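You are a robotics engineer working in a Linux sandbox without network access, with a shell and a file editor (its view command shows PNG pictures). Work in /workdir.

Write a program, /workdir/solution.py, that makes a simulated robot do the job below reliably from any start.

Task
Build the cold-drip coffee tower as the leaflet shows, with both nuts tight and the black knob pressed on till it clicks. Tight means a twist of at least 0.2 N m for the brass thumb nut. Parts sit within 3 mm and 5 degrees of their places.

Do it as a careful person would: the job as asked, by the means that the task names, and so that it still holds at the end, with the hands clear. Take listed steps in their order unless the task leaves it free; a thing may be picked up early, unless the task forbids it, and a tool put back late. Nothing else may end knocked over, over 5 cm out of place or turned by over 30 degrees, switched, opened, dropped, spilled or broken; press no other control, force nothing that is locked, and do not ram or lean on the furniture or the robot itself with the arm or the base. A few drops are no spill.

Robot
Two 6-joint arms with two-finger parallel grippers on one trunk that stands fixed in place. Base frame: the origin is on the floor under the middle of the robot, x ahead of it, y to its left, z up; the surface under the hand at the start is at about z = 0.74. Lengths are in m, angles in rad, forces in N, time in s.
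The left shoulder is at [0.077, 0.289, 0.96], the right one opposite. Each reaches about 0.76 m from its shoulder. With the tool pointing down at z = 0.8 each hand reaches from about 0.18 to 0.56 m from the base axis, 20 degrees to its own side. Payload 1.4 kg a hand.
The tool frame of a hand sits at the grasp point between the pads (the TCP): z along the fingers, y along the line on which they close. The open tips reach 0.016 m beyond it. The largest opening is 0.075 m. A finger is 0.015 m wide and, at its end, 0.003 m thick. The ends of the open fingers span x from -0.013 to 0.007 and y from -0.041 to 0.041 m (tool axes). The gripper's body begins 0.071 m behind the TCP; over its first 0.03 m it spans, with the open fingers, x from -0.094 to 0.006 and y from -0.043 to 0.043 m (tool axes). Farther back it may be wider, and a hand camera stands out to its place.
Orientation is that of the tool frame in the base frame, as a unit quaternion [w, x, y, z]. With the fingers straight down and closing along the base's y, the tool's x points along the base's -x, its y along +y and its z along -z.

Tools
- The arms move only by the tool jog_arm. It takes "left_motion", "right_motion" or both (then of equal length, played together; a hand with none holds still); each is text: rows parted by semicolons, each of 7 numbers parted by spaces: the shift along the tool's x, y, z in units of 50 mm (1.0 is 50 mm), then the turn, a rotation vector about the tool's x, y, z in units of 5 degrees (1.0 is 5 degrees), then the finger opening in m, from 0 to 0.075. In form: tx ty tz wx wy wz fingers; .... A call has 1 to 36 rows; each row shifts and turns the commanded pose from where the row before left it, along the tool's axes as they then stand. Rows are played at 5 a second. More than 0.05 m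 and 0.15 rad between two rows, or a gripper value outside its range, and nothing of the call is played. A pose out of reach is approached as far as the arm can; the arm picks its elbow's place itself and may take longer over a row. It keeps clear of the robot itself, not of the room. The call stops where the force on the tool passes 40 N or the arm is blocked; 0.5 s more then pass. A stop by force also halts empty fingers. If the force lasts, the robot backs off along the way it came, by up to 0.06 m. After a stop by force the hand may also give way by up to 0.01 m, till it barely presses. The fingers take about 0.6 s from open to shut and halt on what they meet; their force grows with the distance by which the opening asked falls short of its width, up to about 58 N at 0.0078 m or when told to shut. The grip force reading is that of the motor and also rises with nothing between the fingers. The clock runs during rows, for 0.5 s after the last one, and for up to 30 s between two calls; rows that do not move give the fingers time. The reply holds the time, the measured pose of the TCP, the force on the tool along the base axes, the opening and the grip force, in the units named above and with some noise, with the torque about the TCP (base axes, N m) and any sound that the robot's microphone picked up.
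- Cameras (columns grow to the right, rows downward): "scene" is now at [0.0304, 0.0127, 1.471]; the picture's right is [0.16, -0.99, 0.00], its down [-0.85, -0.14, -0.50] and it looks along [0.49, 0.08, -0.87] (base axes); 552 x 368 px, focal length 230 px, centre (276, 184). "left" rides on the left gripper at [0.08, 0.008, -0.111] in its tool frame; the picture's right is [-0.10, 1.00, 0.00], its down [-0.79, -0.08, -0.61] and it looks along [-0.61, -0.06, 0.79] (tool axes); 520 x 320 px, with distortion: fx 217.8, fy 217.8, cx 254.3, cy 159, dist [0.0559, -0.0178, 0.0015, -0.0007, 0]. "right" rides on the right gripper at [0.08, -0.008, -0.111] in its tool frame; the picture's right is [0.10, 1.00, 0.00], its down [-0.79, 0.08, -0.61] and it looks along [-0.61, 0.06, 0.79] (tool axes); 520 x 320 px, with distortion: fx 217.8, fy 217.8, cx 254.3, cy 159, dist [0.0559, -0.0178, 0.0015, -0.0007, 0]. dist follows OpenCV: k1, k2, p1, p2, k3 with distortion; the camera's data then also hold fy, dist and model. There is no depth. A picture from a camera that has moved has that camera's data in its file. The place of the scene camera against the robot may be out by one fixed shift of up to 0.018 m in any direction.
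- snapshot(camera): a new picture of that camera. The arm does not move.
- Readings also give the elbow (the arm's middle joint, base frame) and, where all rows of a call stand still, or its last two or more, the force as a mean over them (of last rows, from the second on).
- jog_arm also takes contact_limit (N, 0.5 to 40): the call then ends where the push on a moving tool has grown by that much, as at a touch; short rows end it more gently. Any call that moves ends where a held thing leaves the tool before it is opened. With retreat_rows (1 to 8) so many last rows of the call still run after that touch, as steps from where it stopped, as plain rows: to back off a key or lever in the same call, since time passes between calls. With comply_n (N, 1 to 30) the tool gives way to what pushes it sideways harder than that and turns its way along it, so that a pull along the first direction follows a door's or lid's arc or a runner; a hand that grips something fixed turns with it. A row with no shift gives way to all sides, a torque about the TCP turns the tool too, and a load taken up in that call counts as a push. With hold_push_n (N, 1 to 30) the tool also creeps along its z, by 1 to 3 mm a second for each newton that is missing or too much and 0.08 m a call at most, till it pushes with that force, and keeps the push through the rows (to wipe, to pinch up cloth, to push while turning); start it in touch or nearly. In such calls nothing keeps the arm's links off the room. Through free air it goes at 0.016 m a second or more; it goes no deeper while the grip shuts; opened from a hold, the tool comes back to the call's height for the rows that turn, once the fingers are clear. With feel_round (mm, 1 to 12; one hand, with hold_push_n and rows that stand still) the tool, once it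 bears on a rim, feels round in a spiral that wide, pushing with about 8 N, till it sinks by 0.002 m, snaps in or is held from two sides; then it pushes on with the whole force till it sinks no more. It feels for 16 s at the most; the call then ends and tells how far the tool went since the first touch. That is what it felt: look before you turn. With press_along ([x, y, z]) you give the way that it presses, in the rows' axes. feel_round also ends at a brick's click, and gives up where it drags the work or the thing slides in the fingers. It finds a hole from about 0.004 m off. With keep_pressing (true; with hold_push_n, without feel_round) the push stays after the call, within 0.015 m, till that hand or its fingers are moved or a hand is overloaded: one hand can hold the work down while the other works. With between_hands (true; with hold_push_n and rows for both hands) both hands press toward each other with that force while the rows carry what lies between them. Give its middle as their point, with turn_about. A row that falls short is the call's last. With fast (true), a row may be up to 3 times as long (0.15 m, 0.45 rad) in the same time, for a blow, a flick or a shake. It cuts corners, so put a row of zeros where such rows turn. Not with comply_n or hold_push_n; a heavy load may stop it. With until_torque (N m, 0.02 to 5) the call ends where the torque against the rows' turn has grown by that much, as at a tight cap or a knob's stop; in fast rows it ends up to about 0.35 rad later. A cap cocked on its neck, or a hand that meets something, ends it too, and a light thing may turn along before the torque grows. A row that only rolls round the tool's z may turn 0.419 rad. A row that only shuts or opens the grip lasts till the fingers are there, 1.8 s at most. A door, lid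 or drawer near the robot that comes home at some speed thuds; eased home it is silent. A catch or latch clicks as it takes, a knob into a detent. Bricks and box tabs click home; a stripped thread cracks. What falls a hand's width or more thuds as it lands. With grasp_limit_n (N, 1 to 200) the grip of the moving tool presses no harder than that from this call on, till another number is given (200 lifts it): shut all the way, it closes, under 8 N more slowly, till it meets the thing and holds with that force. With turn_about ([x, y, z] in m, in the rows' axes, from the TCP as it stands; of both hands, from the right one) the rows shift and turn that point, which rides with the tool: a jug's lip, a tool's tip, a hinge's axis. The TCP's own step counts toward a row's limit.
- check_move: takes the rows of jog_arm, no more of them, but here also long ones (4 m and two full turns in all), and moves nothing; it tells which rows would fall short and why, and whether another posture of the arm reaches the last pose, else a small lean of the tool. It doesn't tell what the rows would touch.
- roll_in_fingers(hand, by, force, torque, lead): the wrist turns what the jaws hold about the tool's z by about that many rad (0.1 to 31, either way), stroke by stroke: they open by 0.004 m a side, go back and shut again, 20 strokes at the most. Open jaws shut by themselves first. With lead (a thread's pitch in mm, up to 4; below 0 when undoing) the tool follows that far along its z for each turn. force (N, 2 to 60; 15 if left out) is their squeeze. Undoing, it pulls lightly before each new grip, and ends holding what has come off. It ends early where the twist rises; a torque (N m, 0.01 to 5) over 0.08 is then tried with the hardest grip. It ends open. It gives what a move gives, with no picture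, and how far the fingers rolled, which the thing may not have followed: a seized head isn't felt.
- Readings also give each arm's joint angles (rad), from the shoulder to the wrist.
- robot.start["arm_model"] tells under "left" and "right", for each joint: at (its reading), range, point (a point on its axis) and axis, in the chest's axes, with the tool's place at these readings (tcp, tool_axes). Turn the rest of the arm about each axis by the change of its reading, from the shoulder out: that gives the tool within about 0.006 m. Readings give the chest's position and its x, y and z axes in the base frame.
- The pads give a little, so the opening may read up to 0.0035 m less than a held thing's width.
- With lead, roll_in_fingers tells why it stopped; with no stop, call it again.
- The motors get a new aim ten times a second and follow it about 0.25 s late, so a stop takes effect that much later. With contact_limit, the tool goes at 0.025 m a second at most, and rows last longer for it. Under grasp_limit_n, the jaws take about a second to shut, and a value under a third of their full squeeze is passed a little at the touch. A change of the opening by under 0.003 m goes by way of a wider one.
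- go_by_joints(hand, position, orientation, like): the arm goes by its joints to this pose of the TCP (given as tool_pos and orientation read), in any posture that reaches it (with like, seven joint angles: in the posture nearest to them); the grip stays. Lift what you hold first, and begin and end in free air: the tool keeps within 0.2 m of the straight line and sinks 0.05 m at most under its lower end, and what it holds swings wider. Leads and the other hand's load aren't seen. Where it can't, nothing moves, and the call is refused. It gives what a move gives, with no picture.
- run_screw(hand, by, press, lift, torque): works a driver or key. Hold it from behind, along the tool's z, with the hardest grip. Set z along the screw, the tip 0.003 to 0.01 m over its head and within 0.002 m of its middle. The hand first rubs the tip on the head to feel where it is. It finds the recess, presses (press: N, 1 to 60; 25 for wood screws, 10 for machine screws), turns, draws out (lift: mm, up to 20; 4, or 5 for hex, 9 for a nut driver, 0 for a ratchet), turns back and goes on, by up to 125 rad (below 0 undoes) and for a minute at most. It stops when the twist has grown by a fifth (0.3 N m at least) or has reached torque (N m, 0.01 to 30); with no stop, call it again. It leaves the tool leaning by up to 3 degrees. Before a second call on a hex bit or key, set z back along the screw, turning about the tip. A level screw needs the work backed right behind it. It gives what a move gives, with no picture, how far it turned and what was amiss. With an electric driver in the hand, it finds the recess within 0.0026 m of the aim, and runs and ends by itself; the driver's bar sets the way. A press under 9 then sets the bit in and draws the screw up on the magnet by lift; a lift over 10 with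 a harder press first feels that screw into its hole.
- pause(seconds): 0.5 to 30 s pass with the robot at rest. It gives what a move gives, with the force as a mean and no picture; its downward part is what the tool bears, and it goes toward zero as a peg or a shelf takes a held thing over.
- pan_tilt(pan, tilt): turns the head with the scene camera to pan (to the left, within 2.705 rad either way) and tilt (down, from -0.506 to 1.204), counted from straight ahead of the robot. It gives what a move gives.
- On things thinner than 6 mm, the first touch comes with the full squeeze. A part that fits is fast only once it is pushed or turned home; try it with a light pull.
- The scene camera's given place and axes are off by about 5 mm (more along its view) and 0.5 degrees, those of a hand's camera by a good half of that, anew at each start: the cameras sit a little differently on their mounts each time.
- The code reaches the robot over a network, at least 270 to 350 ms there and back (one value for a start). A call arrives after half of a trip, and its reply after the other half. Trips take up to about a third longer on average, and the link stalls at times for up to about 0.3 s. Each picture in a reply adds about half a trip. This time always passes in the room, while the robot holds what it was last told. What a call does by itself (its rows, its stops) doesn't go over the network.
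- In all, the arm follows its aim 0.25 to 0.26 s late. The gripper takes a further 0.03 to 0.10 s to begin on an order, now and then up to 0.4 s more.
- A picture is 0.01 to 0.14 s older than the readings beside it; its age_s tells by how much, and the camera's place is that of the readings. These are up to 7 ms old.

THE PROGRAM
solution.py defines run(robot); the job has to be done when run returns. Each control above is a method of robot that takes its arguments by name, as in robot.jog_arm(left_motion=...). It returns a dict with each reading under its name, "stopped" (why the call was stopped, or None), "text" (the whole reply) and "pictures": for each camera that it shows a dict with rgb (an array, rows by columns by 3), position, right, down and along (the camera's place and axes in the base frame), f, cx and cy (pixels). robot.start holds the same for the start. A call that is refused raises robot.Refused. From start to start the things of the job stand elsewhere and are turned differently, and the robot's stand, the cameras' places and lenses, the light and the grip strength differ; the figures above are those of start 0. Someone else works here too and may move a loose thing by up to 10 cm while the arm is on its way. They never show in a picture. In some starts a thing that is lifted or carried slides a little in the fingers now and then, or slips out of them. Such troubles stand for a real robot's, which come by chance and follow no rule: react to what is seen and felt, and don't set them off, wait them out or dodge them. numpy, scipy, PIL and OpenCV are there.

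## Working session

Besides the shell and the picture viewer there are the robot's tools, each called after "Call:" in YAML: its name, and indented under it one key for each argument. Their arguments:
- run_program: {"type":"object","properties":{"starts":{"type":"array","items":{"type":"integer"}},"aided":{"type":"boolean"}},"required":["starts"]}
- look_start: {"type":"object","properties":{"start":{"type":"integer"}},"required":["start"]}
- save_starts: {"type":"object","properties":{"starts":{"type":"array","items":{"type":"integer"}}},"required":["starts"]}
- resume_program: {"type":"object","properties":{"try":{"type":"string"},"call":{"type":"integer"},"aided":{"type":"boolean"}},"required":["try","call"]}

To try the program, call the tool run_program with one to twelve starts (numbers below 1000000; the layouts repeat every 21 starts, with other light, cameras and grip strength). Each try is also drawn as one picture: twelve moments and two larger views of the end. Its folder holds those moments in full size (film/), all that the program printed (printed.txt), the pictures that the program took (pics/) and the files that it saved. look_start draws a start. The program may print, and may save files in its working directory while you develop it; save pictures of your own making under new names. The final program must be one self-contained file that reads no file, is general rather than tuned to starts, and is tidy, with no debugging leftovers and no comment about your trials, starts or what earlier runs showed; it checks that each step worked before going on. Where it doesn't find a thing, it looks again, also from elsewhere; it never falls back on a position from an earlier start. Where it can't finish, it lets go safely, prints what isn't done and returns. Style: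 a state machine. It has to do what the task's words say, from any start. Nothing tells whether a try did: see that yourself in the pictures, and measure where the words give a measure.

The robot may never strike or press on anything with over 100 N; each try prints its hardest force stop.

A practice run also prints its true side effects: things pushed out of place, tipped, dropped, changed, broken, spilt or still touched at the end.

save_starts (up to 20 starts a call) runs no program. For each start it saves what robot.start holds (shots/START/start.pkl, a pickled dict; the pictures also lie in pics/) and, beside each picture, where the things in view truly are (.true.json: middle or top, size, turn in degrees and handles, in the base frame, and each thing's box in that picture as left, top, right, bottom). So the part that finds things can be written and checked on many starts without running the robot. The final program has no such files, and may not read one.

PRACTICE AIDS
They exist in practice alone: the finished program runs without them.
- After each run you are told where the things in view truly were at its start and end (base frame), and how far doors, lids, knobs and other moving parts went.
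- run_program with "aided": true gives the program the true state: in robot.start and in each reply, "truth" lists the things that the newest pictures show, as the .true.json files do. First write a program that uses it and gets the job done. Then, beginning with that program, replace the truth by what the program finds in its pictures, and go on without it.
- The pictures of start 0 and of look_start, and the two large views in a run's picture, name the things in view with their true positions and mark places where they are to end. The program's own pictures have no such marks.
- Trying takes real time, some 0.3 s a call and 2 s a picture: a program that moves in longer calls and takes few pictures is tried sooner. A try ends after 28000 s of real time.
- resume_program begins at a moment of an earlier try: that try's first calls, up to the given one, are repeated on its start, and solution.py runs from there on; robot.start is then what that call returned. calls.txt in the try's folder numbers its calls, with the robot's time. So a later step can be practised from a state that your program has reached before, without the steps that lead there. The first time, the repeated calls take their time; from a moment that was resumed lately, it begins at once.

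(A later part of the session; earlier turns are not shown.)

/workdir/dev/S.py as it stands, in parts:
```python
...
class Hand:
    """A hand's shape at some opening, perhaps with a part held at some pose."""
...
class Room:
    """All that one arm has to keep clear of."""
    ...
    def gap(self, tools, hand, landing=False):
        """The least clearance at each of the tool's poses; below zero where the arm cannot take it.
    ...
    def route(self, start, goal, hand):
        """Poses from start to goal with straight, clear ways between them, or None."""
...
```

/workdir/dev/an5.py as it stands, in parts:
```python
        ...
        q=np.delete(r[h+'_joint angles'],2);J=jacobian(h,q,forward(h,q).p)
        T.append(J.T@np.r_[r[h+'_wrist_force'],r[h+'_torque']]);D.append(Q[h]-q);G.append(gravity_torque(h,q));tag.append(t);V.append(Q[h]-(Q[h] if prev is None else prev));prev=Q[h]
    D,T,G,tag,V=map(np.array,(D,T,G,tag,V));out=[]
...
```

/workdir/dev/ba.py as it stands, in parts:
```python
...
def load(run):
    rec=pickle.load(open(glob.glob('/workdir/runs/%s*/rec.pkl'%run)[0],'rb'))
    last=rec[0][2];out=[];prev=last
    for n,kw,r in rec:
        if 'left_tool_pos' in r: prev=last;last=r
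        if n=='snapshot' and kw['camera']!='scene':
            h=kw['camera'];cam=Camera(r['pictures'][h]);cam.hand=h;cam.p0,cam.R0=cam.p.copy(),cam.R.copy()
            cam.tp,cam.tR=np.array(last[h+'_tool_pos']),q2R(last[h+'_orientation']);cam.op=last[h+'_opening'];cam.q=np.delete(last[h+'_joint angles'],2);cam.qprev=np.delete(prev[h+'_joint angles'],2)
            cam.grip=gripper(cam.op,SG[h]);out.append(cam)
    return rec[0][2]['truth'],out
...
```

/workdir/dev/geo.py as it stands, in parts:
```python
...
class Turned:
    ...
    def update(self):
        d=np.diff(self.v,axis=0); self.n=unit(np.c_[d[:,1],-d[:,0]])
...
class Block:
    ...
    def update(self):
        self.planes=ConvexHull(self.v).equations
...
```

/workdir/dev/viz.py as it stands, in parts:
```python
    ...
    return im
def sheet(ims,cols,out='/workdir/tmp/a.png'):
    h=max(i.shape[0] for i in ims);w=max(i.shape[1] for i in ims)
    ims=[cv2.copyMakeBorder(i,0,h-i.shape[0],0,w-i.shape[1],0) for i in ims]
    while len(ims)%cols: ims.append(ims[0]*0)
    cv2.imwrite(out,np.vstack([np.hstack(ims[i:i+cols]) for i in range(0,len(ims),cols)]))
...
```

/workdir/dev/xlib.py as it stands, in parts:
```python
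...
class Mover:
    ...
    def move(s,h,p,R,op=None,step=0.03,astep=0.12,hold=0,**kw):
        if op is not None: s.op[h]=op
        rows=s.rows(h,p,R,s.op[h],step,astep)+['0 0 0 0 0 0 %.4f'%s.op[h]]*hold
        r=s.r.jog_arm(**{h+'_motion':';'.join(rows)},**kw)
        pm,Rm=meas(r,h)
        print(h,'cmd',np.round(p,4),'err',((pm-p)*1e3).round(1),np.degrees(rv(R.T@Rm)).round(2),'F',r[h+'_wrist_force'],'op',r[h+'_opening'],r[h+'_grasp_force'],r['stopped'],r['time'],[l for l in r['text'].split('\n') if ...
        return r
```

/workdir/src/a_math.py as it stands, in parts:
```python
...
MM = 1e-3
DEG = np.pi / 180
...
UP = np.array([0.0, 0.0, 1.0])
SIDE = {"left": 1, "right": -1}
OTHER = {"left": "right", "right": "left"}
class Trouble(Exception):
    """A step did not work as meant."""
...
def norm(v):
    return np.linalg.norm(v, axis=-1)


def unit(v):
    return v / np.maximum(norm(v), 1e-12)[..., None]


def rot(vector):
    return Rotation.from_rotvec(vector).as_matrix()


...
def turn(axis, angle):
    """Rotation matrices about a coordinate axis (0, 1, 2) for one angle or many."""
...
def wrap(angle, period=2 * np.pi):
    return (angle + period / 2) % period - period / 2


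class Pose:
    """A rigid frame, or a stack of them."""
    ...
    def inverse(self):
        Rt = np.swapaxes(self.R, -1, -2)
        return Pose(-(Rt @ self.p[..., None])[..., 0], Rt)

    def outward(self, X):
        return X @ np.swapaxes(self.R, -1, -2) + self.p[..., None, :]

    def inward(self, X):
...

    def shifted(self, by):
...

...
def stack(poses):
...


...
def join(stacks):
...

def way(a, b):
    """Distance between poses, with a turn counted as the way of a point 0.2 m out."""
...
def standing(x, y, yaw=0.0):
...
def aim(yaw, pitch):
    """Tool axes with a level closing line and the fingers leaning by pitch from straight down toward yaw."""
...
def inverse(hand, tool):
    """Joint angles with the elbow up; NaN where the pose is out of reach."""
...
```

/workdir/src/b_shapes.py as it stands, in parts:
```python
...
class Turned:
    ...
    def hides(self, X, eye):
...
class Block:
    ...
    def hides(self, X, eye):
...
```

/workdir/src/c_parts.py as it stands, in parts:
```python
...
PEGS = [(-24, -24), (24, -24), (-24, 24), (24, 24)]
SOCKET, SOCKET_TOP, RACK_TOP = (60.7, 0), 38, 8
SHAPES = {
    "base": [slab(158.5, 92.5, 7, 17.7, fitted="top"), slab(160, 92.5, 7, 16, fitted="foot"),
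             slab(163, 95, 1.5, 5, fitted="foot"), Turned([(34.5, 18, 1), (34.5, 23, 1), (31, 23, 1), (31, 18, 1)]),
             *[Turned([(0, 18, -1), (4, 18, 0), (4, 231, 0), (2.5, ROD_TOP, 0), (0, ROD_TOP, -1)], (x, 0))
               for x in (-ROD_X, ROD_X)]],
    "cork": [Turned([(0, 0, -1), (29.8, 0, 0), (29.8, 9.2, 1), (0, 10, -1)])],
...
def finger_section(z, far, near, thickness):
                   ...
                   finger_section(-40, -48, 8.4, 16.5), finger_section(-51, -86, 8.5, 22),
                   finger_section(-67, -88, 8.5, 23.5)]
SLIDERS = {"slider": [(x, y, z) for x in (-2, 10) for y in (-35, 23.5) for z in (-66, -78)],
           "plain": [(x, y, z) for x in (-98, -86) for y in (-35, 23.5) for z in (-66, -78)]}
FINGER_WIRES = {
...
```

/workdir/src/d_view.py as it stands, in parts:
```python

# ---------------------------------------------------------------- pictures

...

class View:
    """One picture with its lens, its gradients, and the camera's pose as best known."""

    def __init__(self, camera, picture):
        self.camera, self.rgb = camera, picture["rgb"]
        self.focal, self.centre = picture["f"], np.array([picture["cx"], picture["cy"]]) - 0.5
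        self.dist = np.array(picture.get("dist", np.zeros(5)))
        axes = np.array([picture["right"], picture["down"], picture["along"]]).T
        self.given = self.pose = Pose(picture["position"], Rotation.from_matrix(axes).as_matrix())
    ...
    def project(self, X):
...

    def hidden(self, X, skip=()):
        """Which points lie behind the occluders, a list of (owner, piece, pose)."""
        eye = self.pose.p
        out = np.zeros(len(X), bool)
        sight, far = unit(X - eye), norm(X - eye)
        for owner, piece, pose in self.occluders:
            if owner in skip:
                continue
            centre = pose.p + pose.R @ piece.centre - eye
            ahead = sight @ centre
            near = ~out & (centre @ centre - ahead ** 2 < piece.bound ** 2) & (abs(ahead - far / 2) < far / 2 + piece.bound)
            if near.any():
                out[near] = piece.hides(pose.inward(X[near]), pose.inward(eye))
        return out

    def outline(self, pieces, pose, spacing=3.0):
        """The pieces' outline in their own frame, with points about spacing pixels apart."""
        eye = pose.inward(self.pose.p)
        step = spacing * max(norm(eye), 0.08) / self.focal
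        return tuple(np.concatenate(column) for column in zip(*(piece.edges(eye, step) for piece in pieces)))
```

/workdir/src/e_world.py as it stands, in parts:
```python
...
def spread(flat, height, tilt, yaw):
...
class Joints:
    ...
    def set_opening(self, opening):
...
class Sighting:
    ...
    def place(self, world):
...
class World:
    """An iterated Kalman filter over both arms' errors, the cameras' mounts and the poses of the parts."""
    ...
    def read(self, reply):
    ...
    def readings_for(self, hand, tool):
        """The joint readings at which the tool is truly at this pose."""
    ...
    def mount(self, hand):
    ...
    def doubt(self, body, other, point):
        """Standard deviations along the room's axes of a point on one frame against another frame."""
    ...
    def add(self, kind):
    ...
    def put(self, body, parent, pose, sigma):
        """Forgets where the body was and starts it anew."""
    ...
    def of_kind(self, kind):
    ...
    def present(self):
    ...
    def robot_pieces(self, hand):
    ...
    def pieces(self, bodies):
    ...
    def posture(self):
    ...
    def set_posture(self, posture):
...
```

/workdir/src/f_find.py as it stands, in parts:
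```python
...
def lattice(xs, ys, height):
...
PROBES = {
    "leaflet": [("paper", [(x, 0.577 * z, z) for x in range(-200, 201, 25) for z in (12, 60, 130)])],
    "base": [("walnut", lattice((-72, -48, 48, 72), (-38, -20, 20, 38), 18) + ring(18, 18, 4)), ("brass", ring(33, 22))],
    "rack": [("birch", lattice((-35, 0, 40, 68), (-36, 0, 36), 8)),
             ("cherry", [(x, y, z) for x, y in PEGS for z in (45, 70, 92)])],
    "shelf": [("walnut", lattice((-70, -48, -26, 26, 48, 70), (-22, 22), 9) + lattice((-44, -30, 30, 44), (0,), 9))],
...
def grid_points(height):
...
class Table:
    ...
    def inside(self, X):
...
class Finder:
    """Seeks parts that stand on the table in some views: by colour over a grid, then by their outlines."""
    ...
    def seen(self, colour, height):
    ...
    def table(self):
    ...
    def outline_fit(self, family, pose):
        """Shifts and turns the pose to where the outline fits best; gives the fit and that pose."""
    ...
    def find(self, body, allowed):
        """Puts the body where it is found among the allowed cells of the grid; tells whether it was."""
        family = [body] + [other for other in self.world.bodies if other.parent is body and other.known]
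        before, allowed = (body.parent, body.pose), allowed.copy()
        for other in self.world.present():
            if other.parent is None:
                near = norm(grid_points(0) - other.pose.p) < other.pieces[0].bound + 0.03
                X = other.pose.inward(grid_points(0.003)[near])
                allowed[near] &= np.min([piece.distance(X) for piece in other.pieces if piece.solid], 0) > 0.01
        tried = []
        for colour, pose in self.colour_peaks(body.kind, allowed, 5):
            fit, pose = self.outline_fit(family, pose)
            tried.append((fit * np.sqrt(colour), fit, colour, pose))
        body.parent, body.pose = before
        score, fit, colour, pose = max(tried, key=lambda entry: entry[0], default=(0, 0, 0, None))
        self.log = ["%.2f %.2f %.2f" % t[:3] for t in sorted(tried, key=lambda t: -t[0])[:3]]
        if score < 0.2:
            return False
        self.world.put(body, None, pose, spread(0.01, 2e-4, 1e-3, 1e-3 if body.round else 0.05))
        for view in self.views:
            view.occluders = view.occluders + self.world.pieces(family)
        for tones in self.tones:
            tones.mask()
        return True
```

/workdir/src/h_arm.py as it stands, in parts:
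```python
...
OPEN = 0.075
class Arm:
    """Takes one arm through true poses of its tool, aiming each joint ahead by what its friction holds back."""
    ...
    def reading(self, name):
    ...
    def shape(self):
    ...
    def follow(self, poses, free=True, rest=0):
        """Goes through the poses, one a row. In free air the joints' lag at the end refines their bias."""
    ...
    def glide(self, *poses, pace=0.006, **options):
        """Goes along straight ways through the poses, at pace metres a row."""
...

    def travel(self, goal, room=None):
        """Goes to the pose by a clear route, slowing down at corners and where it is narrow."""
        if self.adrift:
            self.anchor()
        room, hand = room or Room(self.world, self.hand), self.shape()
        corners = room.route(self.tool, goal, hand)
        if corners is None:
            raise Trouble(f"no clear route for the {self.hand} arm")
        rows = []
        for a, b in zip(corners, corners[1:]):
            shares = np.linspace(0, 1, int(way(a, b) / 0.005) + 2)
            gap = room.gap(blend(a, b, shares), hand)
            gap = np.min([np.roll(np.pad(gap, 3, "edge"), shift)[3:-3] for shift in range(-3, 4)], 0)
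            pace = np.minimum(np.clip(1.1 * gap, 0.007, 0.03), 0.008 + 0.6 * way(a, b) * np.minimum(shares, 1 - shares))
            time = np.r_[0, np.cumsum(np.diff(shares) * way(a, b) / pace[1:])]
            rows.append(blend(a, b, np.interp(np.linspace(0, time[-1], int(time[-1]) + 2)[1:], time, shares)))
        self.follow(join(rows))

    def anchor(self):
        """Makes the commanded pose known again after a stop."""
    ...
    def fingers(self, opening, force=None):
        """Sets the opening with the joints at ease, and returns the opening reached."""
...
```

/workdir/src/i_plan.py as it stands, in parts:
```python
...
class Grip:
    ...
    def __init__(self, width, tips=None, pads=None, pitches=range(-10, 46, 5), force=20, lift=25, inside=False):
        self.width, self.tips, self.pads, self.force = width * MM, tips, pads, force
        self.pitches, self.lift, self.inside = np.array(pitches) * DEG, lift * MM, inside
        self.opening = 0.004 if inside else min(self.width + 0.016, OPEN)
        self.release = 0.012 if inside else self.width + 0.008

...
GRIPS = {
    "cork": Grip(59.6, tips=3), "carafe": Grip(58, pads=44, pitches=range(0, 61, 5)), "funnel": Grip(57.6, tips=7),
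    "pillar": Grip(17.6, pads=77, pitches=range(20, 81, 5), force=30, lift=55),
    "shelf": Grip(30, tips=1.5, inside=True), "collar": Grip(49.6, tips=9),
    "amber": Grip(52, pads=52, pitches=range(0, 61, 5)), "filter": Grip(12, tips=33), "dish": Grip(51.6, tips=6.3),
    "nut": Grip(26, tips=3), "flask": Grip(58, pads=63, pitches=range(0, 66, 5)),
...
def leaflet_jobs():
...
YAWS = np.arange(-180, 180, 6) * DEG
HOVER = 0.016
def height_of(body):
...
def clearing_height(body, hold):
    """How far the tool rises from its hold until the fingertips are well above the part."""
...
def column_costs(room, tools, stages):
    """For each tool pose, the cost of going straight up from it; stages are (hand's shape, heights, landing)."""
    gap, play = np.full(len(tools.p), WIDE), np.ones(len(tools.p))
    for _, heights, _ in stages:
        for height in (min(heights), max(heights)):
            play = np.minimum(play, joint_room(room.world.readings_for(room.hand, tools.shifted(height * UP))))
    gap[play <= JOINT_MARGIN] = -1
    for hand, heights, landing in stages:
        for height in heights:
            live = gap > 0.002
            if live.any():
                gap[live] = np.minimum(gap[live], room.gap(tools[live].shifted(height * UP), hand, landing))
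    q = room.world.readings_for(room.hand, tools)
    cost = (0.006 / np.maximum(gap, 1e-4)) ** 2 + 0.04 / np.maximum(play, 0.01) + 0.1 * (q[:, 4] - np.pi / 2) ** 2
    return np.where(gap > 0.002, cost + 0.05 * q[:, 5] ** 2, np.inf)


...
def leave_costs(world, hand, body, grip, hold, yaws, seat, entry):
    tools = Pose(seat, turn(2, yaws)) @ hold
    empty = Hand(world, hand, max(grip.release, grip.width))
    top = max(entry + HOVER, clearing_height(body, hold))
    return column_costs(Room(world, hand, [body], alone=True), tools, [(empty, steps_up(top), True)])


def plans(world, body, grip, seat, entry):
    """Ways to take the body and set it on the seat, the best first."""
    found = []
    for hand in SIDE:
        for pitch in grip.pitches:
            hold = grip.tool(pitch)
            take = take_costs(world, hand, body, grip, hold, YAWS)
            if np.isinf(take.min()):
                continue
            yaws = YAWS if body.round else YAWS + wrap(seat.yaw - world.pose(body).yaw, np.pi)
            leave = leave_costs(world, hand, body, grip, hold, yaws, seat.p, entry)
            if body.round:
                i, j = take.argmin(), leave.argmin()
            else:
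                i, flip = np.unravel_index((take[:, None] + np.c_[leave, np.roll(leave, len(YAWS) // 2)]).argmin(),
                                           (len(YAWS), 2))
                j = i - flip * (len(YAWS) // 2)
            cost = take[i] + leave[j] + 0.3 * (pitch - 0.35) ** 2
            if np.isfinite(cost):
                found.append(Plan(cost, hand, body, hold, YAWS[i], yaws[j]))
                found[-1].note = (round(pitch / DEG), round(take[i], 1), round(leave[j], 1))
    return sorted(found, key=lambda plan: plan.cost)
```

```bash
cd /workdir; python3 - <<'E'
s=open('src/c_parts.py').read()
s=s.replace("finger_section(-67, -88, 8.5, 23.5)]","finger_section(-67, -88, 8.5, 23)]").replace("for y in (-35, 23.5)","for y in (-35, 23)").replace("for z in (-66, -78)],","for z in (-66, -76)],").replace("for z in (-66, -78)]}","for z in (-66, -76)]}")
open('src/c_parts.py','w').write(s)
s=open('src/i_plan.py').read()
s=s.replace("self.release = 0.012 if inside else self.width + 0.008","self.release = self.width if inside else self.width + 0.003")
s=s.replace("Hand(world, hand, max(grip.release, grip.width))","Hand(world, hand, grip.release)")
s=s.replace("live = gap > 0.002","live = gap > 0").replace("np.where(gap > 0.002, cost","np.where(gap > 0, cost")
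s=s.replace("(0.006 / np.maximum(gap, 1e-4)) ** 2 + 0.04 /","(0.009 / (np.maximum(gap, 0) + 0.002)) ** 2 + 0.025 /")
s=s.replace("0.3 * (pitch - 0.35) ** 2","0.8 * (pitch - 0.2) ** 2")
s+='''

def watching_pose(world, hand, points, worker_ways):
    """A pose from which this hand's camera sees the points from the side, clear of the other hand's work."""
    worker = OTHER[hand]
    target, lens = points.mean(0), world.mount(hand)
    distance, pitch, yaw = (a.ravel() for a in np.meshgrid((0.25, 0.3, 0.36, 0.44), np.arange(10, 71, 15) * DEG, YAWS[::2]))
    sight = aim(yaw, pitch + 30 * DEG)[..., 2]
    tools = Pose(target - distance[:, None] * sight - aim(yaw, pitch) @ lens.p, aim(yaw, pitch))
    own = unit((target - (worker_ways[0] @ world.mount(worker)).p)[:2])
    merit = (0.1 + (sight[:, 0] * own[1] - sight[:, 1] * own[0]) ** 2) / distance ** 1.5
    now, ahead = world.posture(), []
    for tool in worker_ways:
        world.set_posture({worker: (world.readings_for(worker, tool), world.arms[worker].opening)})
        ahead.append(world.robot_pieces(worker))
    world.set_posture(now)
    room = Room(world, hand, extra=sum(ahead, []))
    merit *= room.gap(tools, Hand(world, hand, OPEN)) > 0.022
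    covers = ahead[0] + world.pieces([body for body in world.present() if body.parent != worker])
    best = [i for i in np.argsort(-merit)[:25] if merit[i] > 0]
    for i in best:
        eye = (tools[i] @ lens).p
        merit[i] *= 0.05 + 1 - hidden(points + 0.035 * unit(eye - points), eye, covers).mean()
    return tools[max(best, key=lambda i: merit[i])] if best else None
'''
open('src/i_plan.py','w').write(s)
s=open('src/d_view.py').read()
a=s.index('    def hidden(self');b=s.index('    def outline(')
s=s[:a]+'''    def hidden(self, X, skip=()):
        return hidden(X, self.pose.p, [entry for entry in self.occluders if entry[0] not in skip])

'''+s[b:]
s=s.replace('''class View:''','''def hidden(X, eye, occluders):
    """Which points lie behind the occluders, a list of (owner, piece, pose)."""
    out = np.zeros(len(X), bool)
    sight, far = unit(X - eye), norm(X - eye)
    for _, piece, pose in occluders:
        centre = pose.p + pose.R @ piece.centre - eye
        ahead = sight @ centre
        near = ~out & (centre @ centre - ahead ** 2 < piece.bound ** 2) & (abs(ahead - far / 2) < far / 2 + piece.bound)
        if near.any():
            out[near] = piece.hides(pose.inward(X[near]), pose.inward(eye))
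    return out


class View:''')
open('src/d_view.py','w').write(s)
s=open('src/f_find.py').read()
s=s.replace('''for z in (12, 60, 130)])],''','''for z in (12, 60, 130)]),
                ("green", lattice((-250, -240, -230, -220, 220, 230, 240, 250), (-5, 10), 0))],''')
s=s.replace('''            fit, pose = self.outline_fit(family, pose)
            tried.append((fit * np.sqrt(colour), fit, colour, pose))
''','''            for quarter in range(4 if body.kind == "rack" else 1):
                fit, found = self.outline_fit(family, standing(*pose.p[:2], pose.yaw + quarter * np.pi / 2))
                tried.append((fit * np.sqrt(colour), fit, colour, found))
''')
open('src/f_find.py','w').write(s)
s=open('src/h_arm.py').read()
s=s.replace('''    def travel(self, goal, room=None):
        """Goes to the pose by a clear route, slowing down at corners and where it is narrow."""
        if self.adrift:
            self.anchor()
        room, hand = room or Room(self.world, self.hand), self.shape()
''','''    def travel(self, goal, short_of=0.0):
        """Goes to the pose by a clear route, slowing down at corners and where it is narrow.

        It halts where the clearance falls below short_of for the rest of the route.
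        """
        if self.adrift:
            self.anchor()
        room, hand = Room(self.world, self.hand), self.shape()
''')
s=s.replace('''        self.follow(join(rows))
''','''        rows = join(rows)
        if short_of:
            rows = rows[:1 + max(np.nonzero(room.gap(rows, hand) >= short_of)[0], default=0)]
        self.follow(rows)
''')
open('src/h_arm.py','w').write(s)
E
cat > src/j_build.py <<'E'


# ---------------------------------------------------------------- the state machine

def tool_at(x, y, z, yaw, pitch):
    return Pose((x, y, z), aim(yaw * DEG, pitch * DEG))


PARKED = {"left": tool_at(0.28, 0.3, 1.09, -5, 20), "right": tool_at(0.3, -0.42, 1.07, 5, 20)}
SURVEY = [{"left": tool_at(0.36, 0.31, 1.1, -15, 25), "right": tool_at(0.36, -0.26, 1.1, 25, 25)},
          {"left": tool_at(0.24, 0.26, 1.0, -10, 0), "right": tool_at(0.24, -0.1, 1.0, 15, 0)},
          {"left": tool_at(0.32, 0.27, 1.02, -50, 15), "right": tool_at(0.32, -0.12, 1.02, 50, 15)}]
IN_HAND = np.array([0.0012, 0.0003, 0.0012, 0.012, 0.04, 0.012])


def note(*words):
    pass


def fit_of(sightings):
    weights = [min(len(s.X), 60) for s in sightings]
    return np.dot(weights, [s.fit for s in sightings]) / (sum(weights) + 3)


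class Builder:
    """Each state is a method that returns the next state."""

    def __init__(self, robot):
        self.robot, self.world = robot, World(robot.start)
        self.arms = {hand: Arm(robot, self.world, hand) for hand in SIDE}
        self.jobs, self.job, self.plan = leaflet_jobs(), None, None
        self.views, self.seen = [], {}
        world = self.world
        for kind in PROBES:
            for _ in range(max(1, sum(job.kind == kind for job in self.jobs))):
                world.add(kind)
        self.base, rack = world.of_kind("base")[0], world.of_kind("rack")[0]
        for x, y in PEGS:
            world.put(world.add("pillar"), rack, Pose(np.array([x, y, RACK_TOP]) * MM), spread(4e-4, 1e-4, 4e-3, 1e-3))
        world.put(world.add("needle"), rack, Pose(np.array([*SOCKET, SOCKET_TOP]) * MM), spread(4e-4, 1e-4, 8e-3, 1e-3))

    @property
    def arm(self):
        return self.arms[self.plan.hand]

    @property
    def helper(self):
        return self.arms[OTHER[self.plan.hand]]

    @property
    def body(self):
        return self.plan.body

    # -- seeing

    def picture(self, camera):
        return self.world.view(camera, self.robot.snapshot(camera=camera)["pictures"][camera])

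    def study(self, view):
        for body, sighting in self.world.see(view).items():
            self.seen.setdefault(body, []).append(sighting)

    def look(self, *cameras):
        self.views, self.seen = [self.picture(camera) for camera in cameras], {}
        for view in self.views:
            self.study(view)

    def fit(self, body):
        return fit_of(self.seen.get(body, []))

    def seek(self, views):
        finder = Finder(self.world, views)
        self.world.table = finder.table()
        allowed = self.world.table.inside(grid_points(0)) > -0.01
        for body in self.world.bodies:
            if not body.known:
                finder.find(body, allowed)

    # -- places

    def seat(self):
        """Where the present job's part belongs: in line with the part that takes it, or at its place on the base."""
        seat = self.world.pose(self.base) @ Pose(self.job.place)
        for job in self.jobs:
            if job.name == self.job.host:
                host = self.world.pose(job.body)
                seat.p[:2] = host.outward(UP[None] * height_of(job.body))[0, :2]
        return seat

    def carrying(self, height, aside=(0, 0)):
        """The tool's pose that holds the part upright at this height above its seat."""
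        seat, held = self.seat(), self.body.pose
        R = turn(2, self.plan.leave_yaw) @ self.plan.hold.R
        R = rot(np.cross(R @ held.R[:, 2], seat.R[:, 2])) @ R
        if not self.body.round:
            R = turn(2, wrap(seat.yaw - Pose(R=R @ held.R).yaw, np.pi)) @ R
        return Pose(seat.p + height * seat.R[:, 2] + [*aside, 0] - R @ held.p, R)

    def offset(self):
        """The part's place against its seat."""
        return self.world.pose(self.body).p - self.seat().p

    def park(self, arm):
        if way(arm.tool, PARKED[arm.hand]) > 0.03:
            arm.travel(PARKED[arm.hand])

    # -- states

    def survey(self):
        views = []
        for poses in SURVEY:
            for hand, arm in self.arms.items():
                arm.travel(poses[hand])
            if not views:
                views.append(self.picture("scene"))
                self.seek(views)
                self.study(views[0])
            for hand in SIDE:
                views.append(self.picture(hand))
                self.study(views[-1])
        for body in self.world.present():
            if body.parent is None and self.fit(body) < 0.5:
                body.known = False
        self.seek(views)
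        return self.choose

    def choose(self):
        self.job = next((job for job in self.jobs if job.body is None), None)
        if self.job is None:
            return None
        seat = self.seat()
        options = [plan for body in self.world.present() if body.kind == self.job.kind and not body.built
                   for plan in plans(self.world, body, self.job.grip, seat, self.job.entry)]
        if not options:
            raise Trouble("no way to take the part to its place")
        self.plan = min(options, key=lambda plan: plan.cost)
        note("PLAN", self.job.name, self.plan.hand, self.plan.note, self.plan.take_yaw / DEG, self.plan.leave_yaw / DEG)
        self.park(self.helper)
        return self.approach

    def taking(self, height=0.0):
        return self.plan.tool(self.world.pose(self.body).p + height * UP, self.plan.take_yaw)

    def approach(self):
        arm, clear = self.arm, clearing_height(self.body, self.plan.hold)
        arm.opening = self.job.grip.opening
        if self.world.arms[arm.hand].opening < arm.opening - 0.004 or self.job.grip.inside:
            arm.fingers(arm.opening)
        self.world.arms[arm.hand].set_opening(arm.opening)
        arm.travel(self.taking(clear + 0.008))
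        self.look(arm.hand)
        note("approach", self.fit(self.body), (arm.tool.p - self.taking(clear + 0.008).p) / MM)
        if self.fit(self.body) < 0.35:
            raise Trouble("the part is not where it was")
        return self.grasp

    def grasp(self):
        arm, grip, body = self.arm, self.job.grip, self.body
        clear = clearing_height(body, self.plan.hold)
        arm.glide(self.taking(clear - 0.004), self.taking(0.001))
        for _ in range(3):
            miss = self.taking().p - arm.tool.p
            note("grasp miss", miss / MM)
            if norm(miss[:2]) < 0.0012 and abs(miss[2]) < 0.001:
                break
            arm.glide(self.taking())
        before = arm.tool
        width = arm.fingers(grip.width + 0.02 if grip.inside else 0, grip.force)
        note("width", width / MM, arm.reading("grasp_force"), (arm.tool.p - before.p) / MM)
        if abs(width - grip.width) > 0.005:
            raise Trouble("the fingers did not close on the part")
        held = arm.tool.inverse() @ self.world.pose(body)
        held.p[1] = 0
        self.world.put(body, arm.hand, held, IN_HAND)
        arm.glide(arm.tool.shifted(grip.lift * UP))
        return self.carry

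    def carry(self):
        arm, job = self.arm, self.job
        arm.travel(self.carrying(job.entry + HOVER), short_of=0.012)
        hover, seat = self.carrying(job.entry + HOVER), self.seat()
        mouth = seat.p + UP * (job.entry + np.linspace(-0.02, 0.03, 11))[:, None]
        pose = watching_pose(self.world, self.helper.hand, mouth, [self.carrying(job.entry), hover, self.carrying(0)])
        if pose is not None:
            if self.helper.opening < OPEN:
                self.helper.fingers(OPEN)
            self.helper.travel(pose)
        self.look(arm.hand, self.helper.hand)
        note("carry", self.fit(self.body), self.offset() / MM, self.body.pose.p / MM, self.world.pose(self.body).tilt / DEG)
        if way(arm.tool, hover) > 0.008:
            arm.travel(self.carrying(job.entry + HOVER))
        return self.align

    def align(self):
        arm, job = self.arm, self.job
        arm.glide(self.carrying(job.entry + 0.004), pace=0.004)
        self.look(arm.hand, self.helper.hand)
        for _ in range(4):
            note("align", self.fit(self.body), self.offset() / MM, self.world.pose(self.body).tilt / DEG,
                 self.world.doubt(self.body, self.base, self.world.pose(self.body).p) / MM)
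            if norm(self.offset()[:2]) < 0.0008:
                break
            arm.glide(self.carrying(job.entry + 0.003))
        return self.lower

    def lower(self):
        arm, job = self.arm, self.job
        depth = max(job.entry - 0.008, -0.002)
        arm.glide(self.carrying(depth), pace=0.002, free=False)
        note("lower", self.offset() / MM, "wanted", depth / MM, arm.reading("wrist_force"))
        if self.offset()[2] > max(depth, 0) + 0.004:
            self.look(arm.hand, self.helper.hand)
            note("blocked", self.offset() / MM)
            raise Trouble("the part did not go in")
        if depth > 0:
            arm.glide(self.carrying(min(depth, 0.008)), pace=0.008, free=False)
            arm.glide(self.carrying(-0.002), pace=0.003, free=False)
            note("lower2", self.offset() / MM, arm.reading("wrist_force"))
        return self.release

    def release(self):
        arm, grip, body = self.arm, self.job.grip, self.body
        pose = self.world.pose(self.base).inverse() @ self.world.pose(body)
        room = Room(self.world, arm.hand, [body])
        openings = [0.012] if grip.inside else np.minimum(grip.width + np.arange(3, 14, 2) * MM, OPEN)
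        opening = max(openings, key=lambda opening: min(
            room.gap(stack([arm.tool]), Hand(self.world, arm.hand, opening), True)[0], abs(opening - grip.width) / 2))
        arm.fingers(opening)
        self.world.put(body, self.base, Pose([*pose.p[:2], self.job.place[2]], turn(2, pose.yaw)),
                       spread(0.001, 0.0015, 0.02, 1e-3 if body.round else 0.01))
        arm.glide(arm.tool.shifted(clearing_height(body, self.plan.hold) * UP), pace=0.004)
        return self.check

    def check(self):
        self.look(self.arm.hand, self.helper.hand)
        note("CHECK", self.job.name, self.fit(self.body), (self.body.pose.p - self.job.place) / MM,
             self.body.pose.tilt / DEG, self.world.doubt(self.body, self.base, self.world.pose(self.body).p) / MM)
        self.job.body, self.body.built = self.body, True
        return self.choose
E
cat > dev/harness.py <<'E'


import pickle, time, traceback, os, sys
np.set_printoptions(precision=1, suppress=True, linewidth=200)
class Tap:
    def __init__(s, robot):
        s.r, s.start, s.Refused, s.calls, s.time, s.rec = robot, robot.start, robot.Refused, 0, 0, [('start', {}, robot.start)]
    def __getattr__(s, name):
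        f = getattr(s.r, name)
        def g(**kw):
            r = f(**kw); s.calls += 1; s.time = r.get('time', s.time)
            s.rec.append((name, kw, {k: v for k, v in r.items() if k != 'pictures'}))
            if 'text' in r and name != 'snapshot':
                odd = [l for l in r['text'].split('\n') if not l.startswith(('left_', 'right_', 'time', 'chest', 'head', 'left joints', 'right joints'))]
                if odd: note('   REPLY', odd)
            return r
        return g
TAP = None
def note(*words):
    f = lambda w: '%.2f' % w if isinstance(w, (float, np.floating)) else str(w)
    with open('log.txt', 'a') as out: out.write('%d %.0f ' % (TAP.calls, TAP.time) + ' '.join(map(f, words)) + '\n')
_see = World.see
def see(w, v):
    res = _see(w, v)
    dots = {}
    for b, s in res.items(): dots[(b.kind, b.slot)] = (v.project(w.pose(b).outward(s.X)).astype(np.float32), s.fit)
    os.makedirs('see', exist_ok=True)
    pickle.dump((v.camera, cv2.imencode('.png', v.rgb)[1], dots), open('see/%04d_%s.pkl' % (v.number, v.camera), 'wb'))
    return res
World.see = see
_view = World.view
def view(w, camera, picture):
    v = _view(w, camera, picture); v.number = TAP.calls; v.picture = picture; return v
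World.view = view
def dump(b, state):
    keep = b.robot, b.views, b.seen; b.robot, b.views, b.seen = None, [], {}
    for a in b.arms.values(): a.robot = None; a.reply = {k: v for k, v in a.reply.items() if k not in ('pictures', 'truth')}
    os.makedirs('state', exist_ok=True)
    import io
    class P(pickle.Pickler):
        def persistent_id(s, o):
            if isinstance(o, type) and o.__name__ in globals() and globals()[o.__name__] is o and o.__module__ == __name__: return ('c', o.__name__)
            if isinstance(o, list) and o and hasattr(o[0], 'solid'):
                for k, v in SHAPES.items():
                    if v is o: return ('s', k)
            if isinstance(o, Grip): return ('g', next(k for k, v in GRIPS.items() if v is o)) if o in GRIPS.values() else None
    P(open('state/%04d_%s.pkl' % (TAP.calls, state), 'wb')).dump(b)
    b.robot, b.views, b.seen = keep
    for a in b.arms.values(): a.robot = b.robot
def load(path, robot):
    class U(pickle.Unpickler):
        def persistent_load(s, i): return {'c': globals(), 's': SHAPES, 'g': GRIPS}[i[0]][i[1]]
    b = U(open(path, 'rb')).load(); b.robot = robot
    for a in b.arms.values(): a.robot = robot
    for job, new in zip(b.jobs, leaflet_jobs()): job.__dict__.update({**new.__dict__, **{k: v for k, v in job.__dict__.items() if k not in ('place', 'entry', 'grip', 'host')}})
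    return b
def begin(robot):
    global TAP
    TAP = Tap(robot)
    if RESUME:
        import glob
        path = sorted(glob.glob('/workdir/runs/%s/state/%04d_%s.pkl' % RESUME))[0]; TAP.calls = RESUME[1]
        b = load(path, TAP); return b, getattr(b, path[:-4].split('/')[-1][5:])
    b = Builder(TAP); return b, b.survey
def run(robot):
    b, state = begin(robot); t = time.time()
    try:
        state = PREPARE(b) or state
        while state:
            dump(b, state.__name__)
            if UNTIL(b, state.__name__): break
            state = b.step(state) if hasattr(b, 'step') else state()
    except Exception:
        note(traceback.format_exc()); print(traceback.format_exc()[-300:])
    finally:
        note('END real %.0f cpu %.0f' % (time.time() - t, time.process_time())); pickle.dump(TAP.rec[1:], open('rec.pkl', 'wb'))
RESUME = None
UNTIL = lambda b, state: False
PREPARE = lambda b: None
E
cat > dev/show.py <<'E'
"""show.py RUN [k] n1 n2 ... : overlays of the pictures taken at those calls"""
import sys,glob,pickle,cv2,numpy as np
d=sorted(glob.glob('/workdir/runs/%s*'%sys.argv[1]))[-1];args=sys.argv[2:];raw='raw' in args;crop=[a[2:] for a in args if a.startswith('c=')];args=[a for a in args if a[0].isdigit()]
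F=sorted(glob.glob(d+'/see/*.pkl'));num=lambda f:int(f.split('/')[-1][:4]);fs=[]
for a in args:
    lo,hi=(a.split('-')*2)[:2] if '-' not in a else a.split('-');fs+=[f for f in F if int(lo)<=num(f)<=int(hi)]
ims=[]
for f in fs:
    cam,png,dots=pickle.load(open(f,'rb'));im=cv2.imdecode(png,1)[:,:,::-1];H,W=im.shape[:2];sg=1 if cam=='scene' else -1
    if crop:
        P=[p for (k,_),(p,fit) in dots.items() if k==crop[0]]
        if not P: continue
        p=max(P,key=len);c=(p.min(0)+p.max(0))/2;h=max(np.ptp(p,axis=0).max()/2*1.25+8,30);size=(400,400);s=200/h
    else: k=1.5 if len(fs)<=4 else 1;size=(int(520*k),int(320*k));s=k;c=np.array([W,H])/2-.5
    M=np.array([[sg*s,0,size[0]/2-sg*s*c[0]],[0,sg*s,size[1]/2-sg*s*c[1]]])
    im=cv2.warpAffine(im,M,size,flags=cv2.INTER_CUBIC);im=(255*(im/255.)**.75).astype(np.uint8)
    if not raw:
        for (k,_),(p,fit) in dots.items():
            for x,y in p@M[:,:2].T+M[:,2]: cv2.circle(im,(int(round(x)),int(round(y))),1 if s>2.5 else 0,(0,0,255) if fit>=.4 else (255,0,255),-1)
    cv2.putText(im,'%d %s'%(num(f),cam),(4,16),0,.55,(0,255,255),2);ims.append(im)
cols=min(len(ims),4 if crop else 2 if len(fs)<=4 else 3)
while len(ims)%cols: ims.append(ims[0]*0)
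cv2.imwrite('/workdir/tmp/a.png',np.vstack([np.hstack(ims[i:i+cols]) for i in range(0,len(ims),cols)]))
E
cd dev; echo "UNTIL=lambda b,s: s=='choose' and b.jobs[12].body is not None" > x.py; python3 build.py harness.py x.py; (python3 t3.py 0 1 2 3 4 5 6 7 8 9 > ../tmp/o1.txt 2>&1 &  python3 t3.py 10 11 12 13 14 15 16 17 18 19 > ../tmp/o2.txt 2>&1; wait); cat ../tmp/o[12].txt | grep -v "fits \[\]" | cut -c1-170
```

```text
   drop leaflet [0.3 0.1 0.3 0.1 0.2 0.1 0.2 0.1 0.2]
   drop nut [0.6 0.2 0.2 0.2 0.2]
   drop knob [0.2 0.1 0.1]
1 shift [3.3  5.17] worst collar 3.0 table [0.33 0.32] 0.00 low fits [('leaflet', 0.2), ('collar', 0.43), ('knob', 0.11), ('nut', 0.23)]
   1 nut False ['0.10 0.25 0.16', '0.07 0.17 0.20']
   drop knob [0.5 0.4 0.3 0.1 0.2 0.1 0.2]
7 shift [ 4.9  -0.35] worst shelf 1.1 table [0.31 0.32] 0.00 low fits [('knob', 0.23)]
   drop knob [0.5 0.2 0.2 0.1 0.4 0.3 0.2 0.3 0.2]
8 shift [-2.35 10.22] worst cork 0.9 table [0.31 0.32] 0.00 low fits [('knob', 0.25)]
9 shift [7.23 3.62] worst pillar 2.3 table [0.31 0.32] -0.00 low fits [('leaflet', 0.48)]
10 shift [ 5.87 -1.67] worst dish 1.5 table [0.31 0.32] 0.00 low fits [('needle', 0.5)]
13 shift [3.35 6.59] worst flask 2.5 table [0.28 0.33] 0.00 low fits [('needle', 0.48)]
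14 shift [-0.47  4.19] worst base 1.4 table [0.31 0.32] 0.00 low fits [('needle', 0.48)]
   drop knob [0.4 0.2 0.2 0.2 0.1 0.  0.1]
15 shift [-9.21  7.47] worst pillar 3.3 table [0.29 0.32] 0.00 low fits [('knob', 0.16), ('needle', 0.43)]
18 shift [10.98 -8.05] worst collar 2.2 table [0.28 0.32] 0.00 low fits [('needle', 0.47)]
19 shift [1.41 7.65] worst pillar 1.2 table [0.29 0.32] 0.00 low fits [('needle', 0.49)]
```

Call:
run_program:
  starts: [0]
  aided: true

```text
start 0: the program ran to its end; ended at 26 s after 13 calls; force stops 0; side effects: none; picture: runs/010_start0/film.png
truly, at the start (base frame, m): tower base middle [0.447, 0.053, 0.857], turned -84.0 degrees; cork mat middle [0.326, 0.053, 0.745], turned 98.0 degrees; glass carafe middle [0.385, -0.086, 0.769], turned 160.0 degrees; white funnel lid middle [0.274, -0.028, 0.747], turned -94.0 degrees; wooden pillar middle [0.533, -0.079, 0.793], turned -89.0 degrees; wooden pillar middle [0.534, -0.127, 0.793], turned -89.0 degrees; wooden pillar middle [0.581, -0.078, 0.793], turned -89.0 degrees; wooden pillar middle [0.582, -0.126, 0.793], turned -89.0 degrees; tower shelf middle [0.558, 0.059, 0.745], turned -94.0 degrees; black collar middle [0.259, 0.155, 0.748], turned -44.0 degrees; tower shelf middle [0.553, 0.251, 0.745], turned -89.0 degrees; black collar middle [0.276, 0.255, 0.748], turned -110.0 degrees; amber grounds cylinder middle [0.366, 0.228, 0.773], turned 26.0 degrees; ceramic filter disc middle [0.292, 0.341, 0.761], turned 8.0 degrees; steel drip dish middle [0.458, 0.315, 0.747], turned 67.0 degrees; blue water flask middle [0.553, 0.391, 0.779], turned 3.0 degrees
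truly, at the end (base frame, m): tower base middle [0.447, 0.053, 0.857], turned -84.0 degrees; cork mat middle [0.326, 0.053, 0.745], turned 98.0 degrees; glass carafe middle [0.385, -0.086, 0.769], turned 160.0 degrees; white funnel lid middle [0.274, -0.028, 0.747], turned -94.0 degrees; wooden pillar middle [0.533, -0.079, 0.793], turned -89.0 degrees; wooden pillar middle [0.534, -0.127, 0.793], turned -89.0 degrees; wooden pillar middle [0.581, -0.078, 0.793], turned -89.0 degrees; wooden pillar middle [0.582, -0.126, 0.793], turned -89.0 degrees; tower shelf middle [0.558, 0.059, 0.745], turned -94.0 degrees; black collar middle [0.259, 0.155, 0.748], turned -44.0 degrees; tower shelf middle [0.553, 0.251, 0.745], turned -89.0 degrees; black collar middle [0.276, 0.255, 0.748], turned -110.0 degrees; amber grounds cylinder middle [0.366, 0.228, 0.773], turned 26.0 degrees; ceramic filter disc middle [0.292, 0.341, 0.761], turned 8.0 degrees; steel drip dish middle [0.458, 0.315, 0.747], turned 67.0 degrees; blue water flask middle [0.553, 0.391, 0.779], turned 3.0 degrees
, line 1934, in run
    state = b.step(state) if hasattr(b, 'step') else state()
                                                     ~~~~~^^
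  File "solution.py", line 1758, in choose
    raise Trouble("no way to take the part to its place")
<run_path>.Trouble: no way to take the part to its place
```

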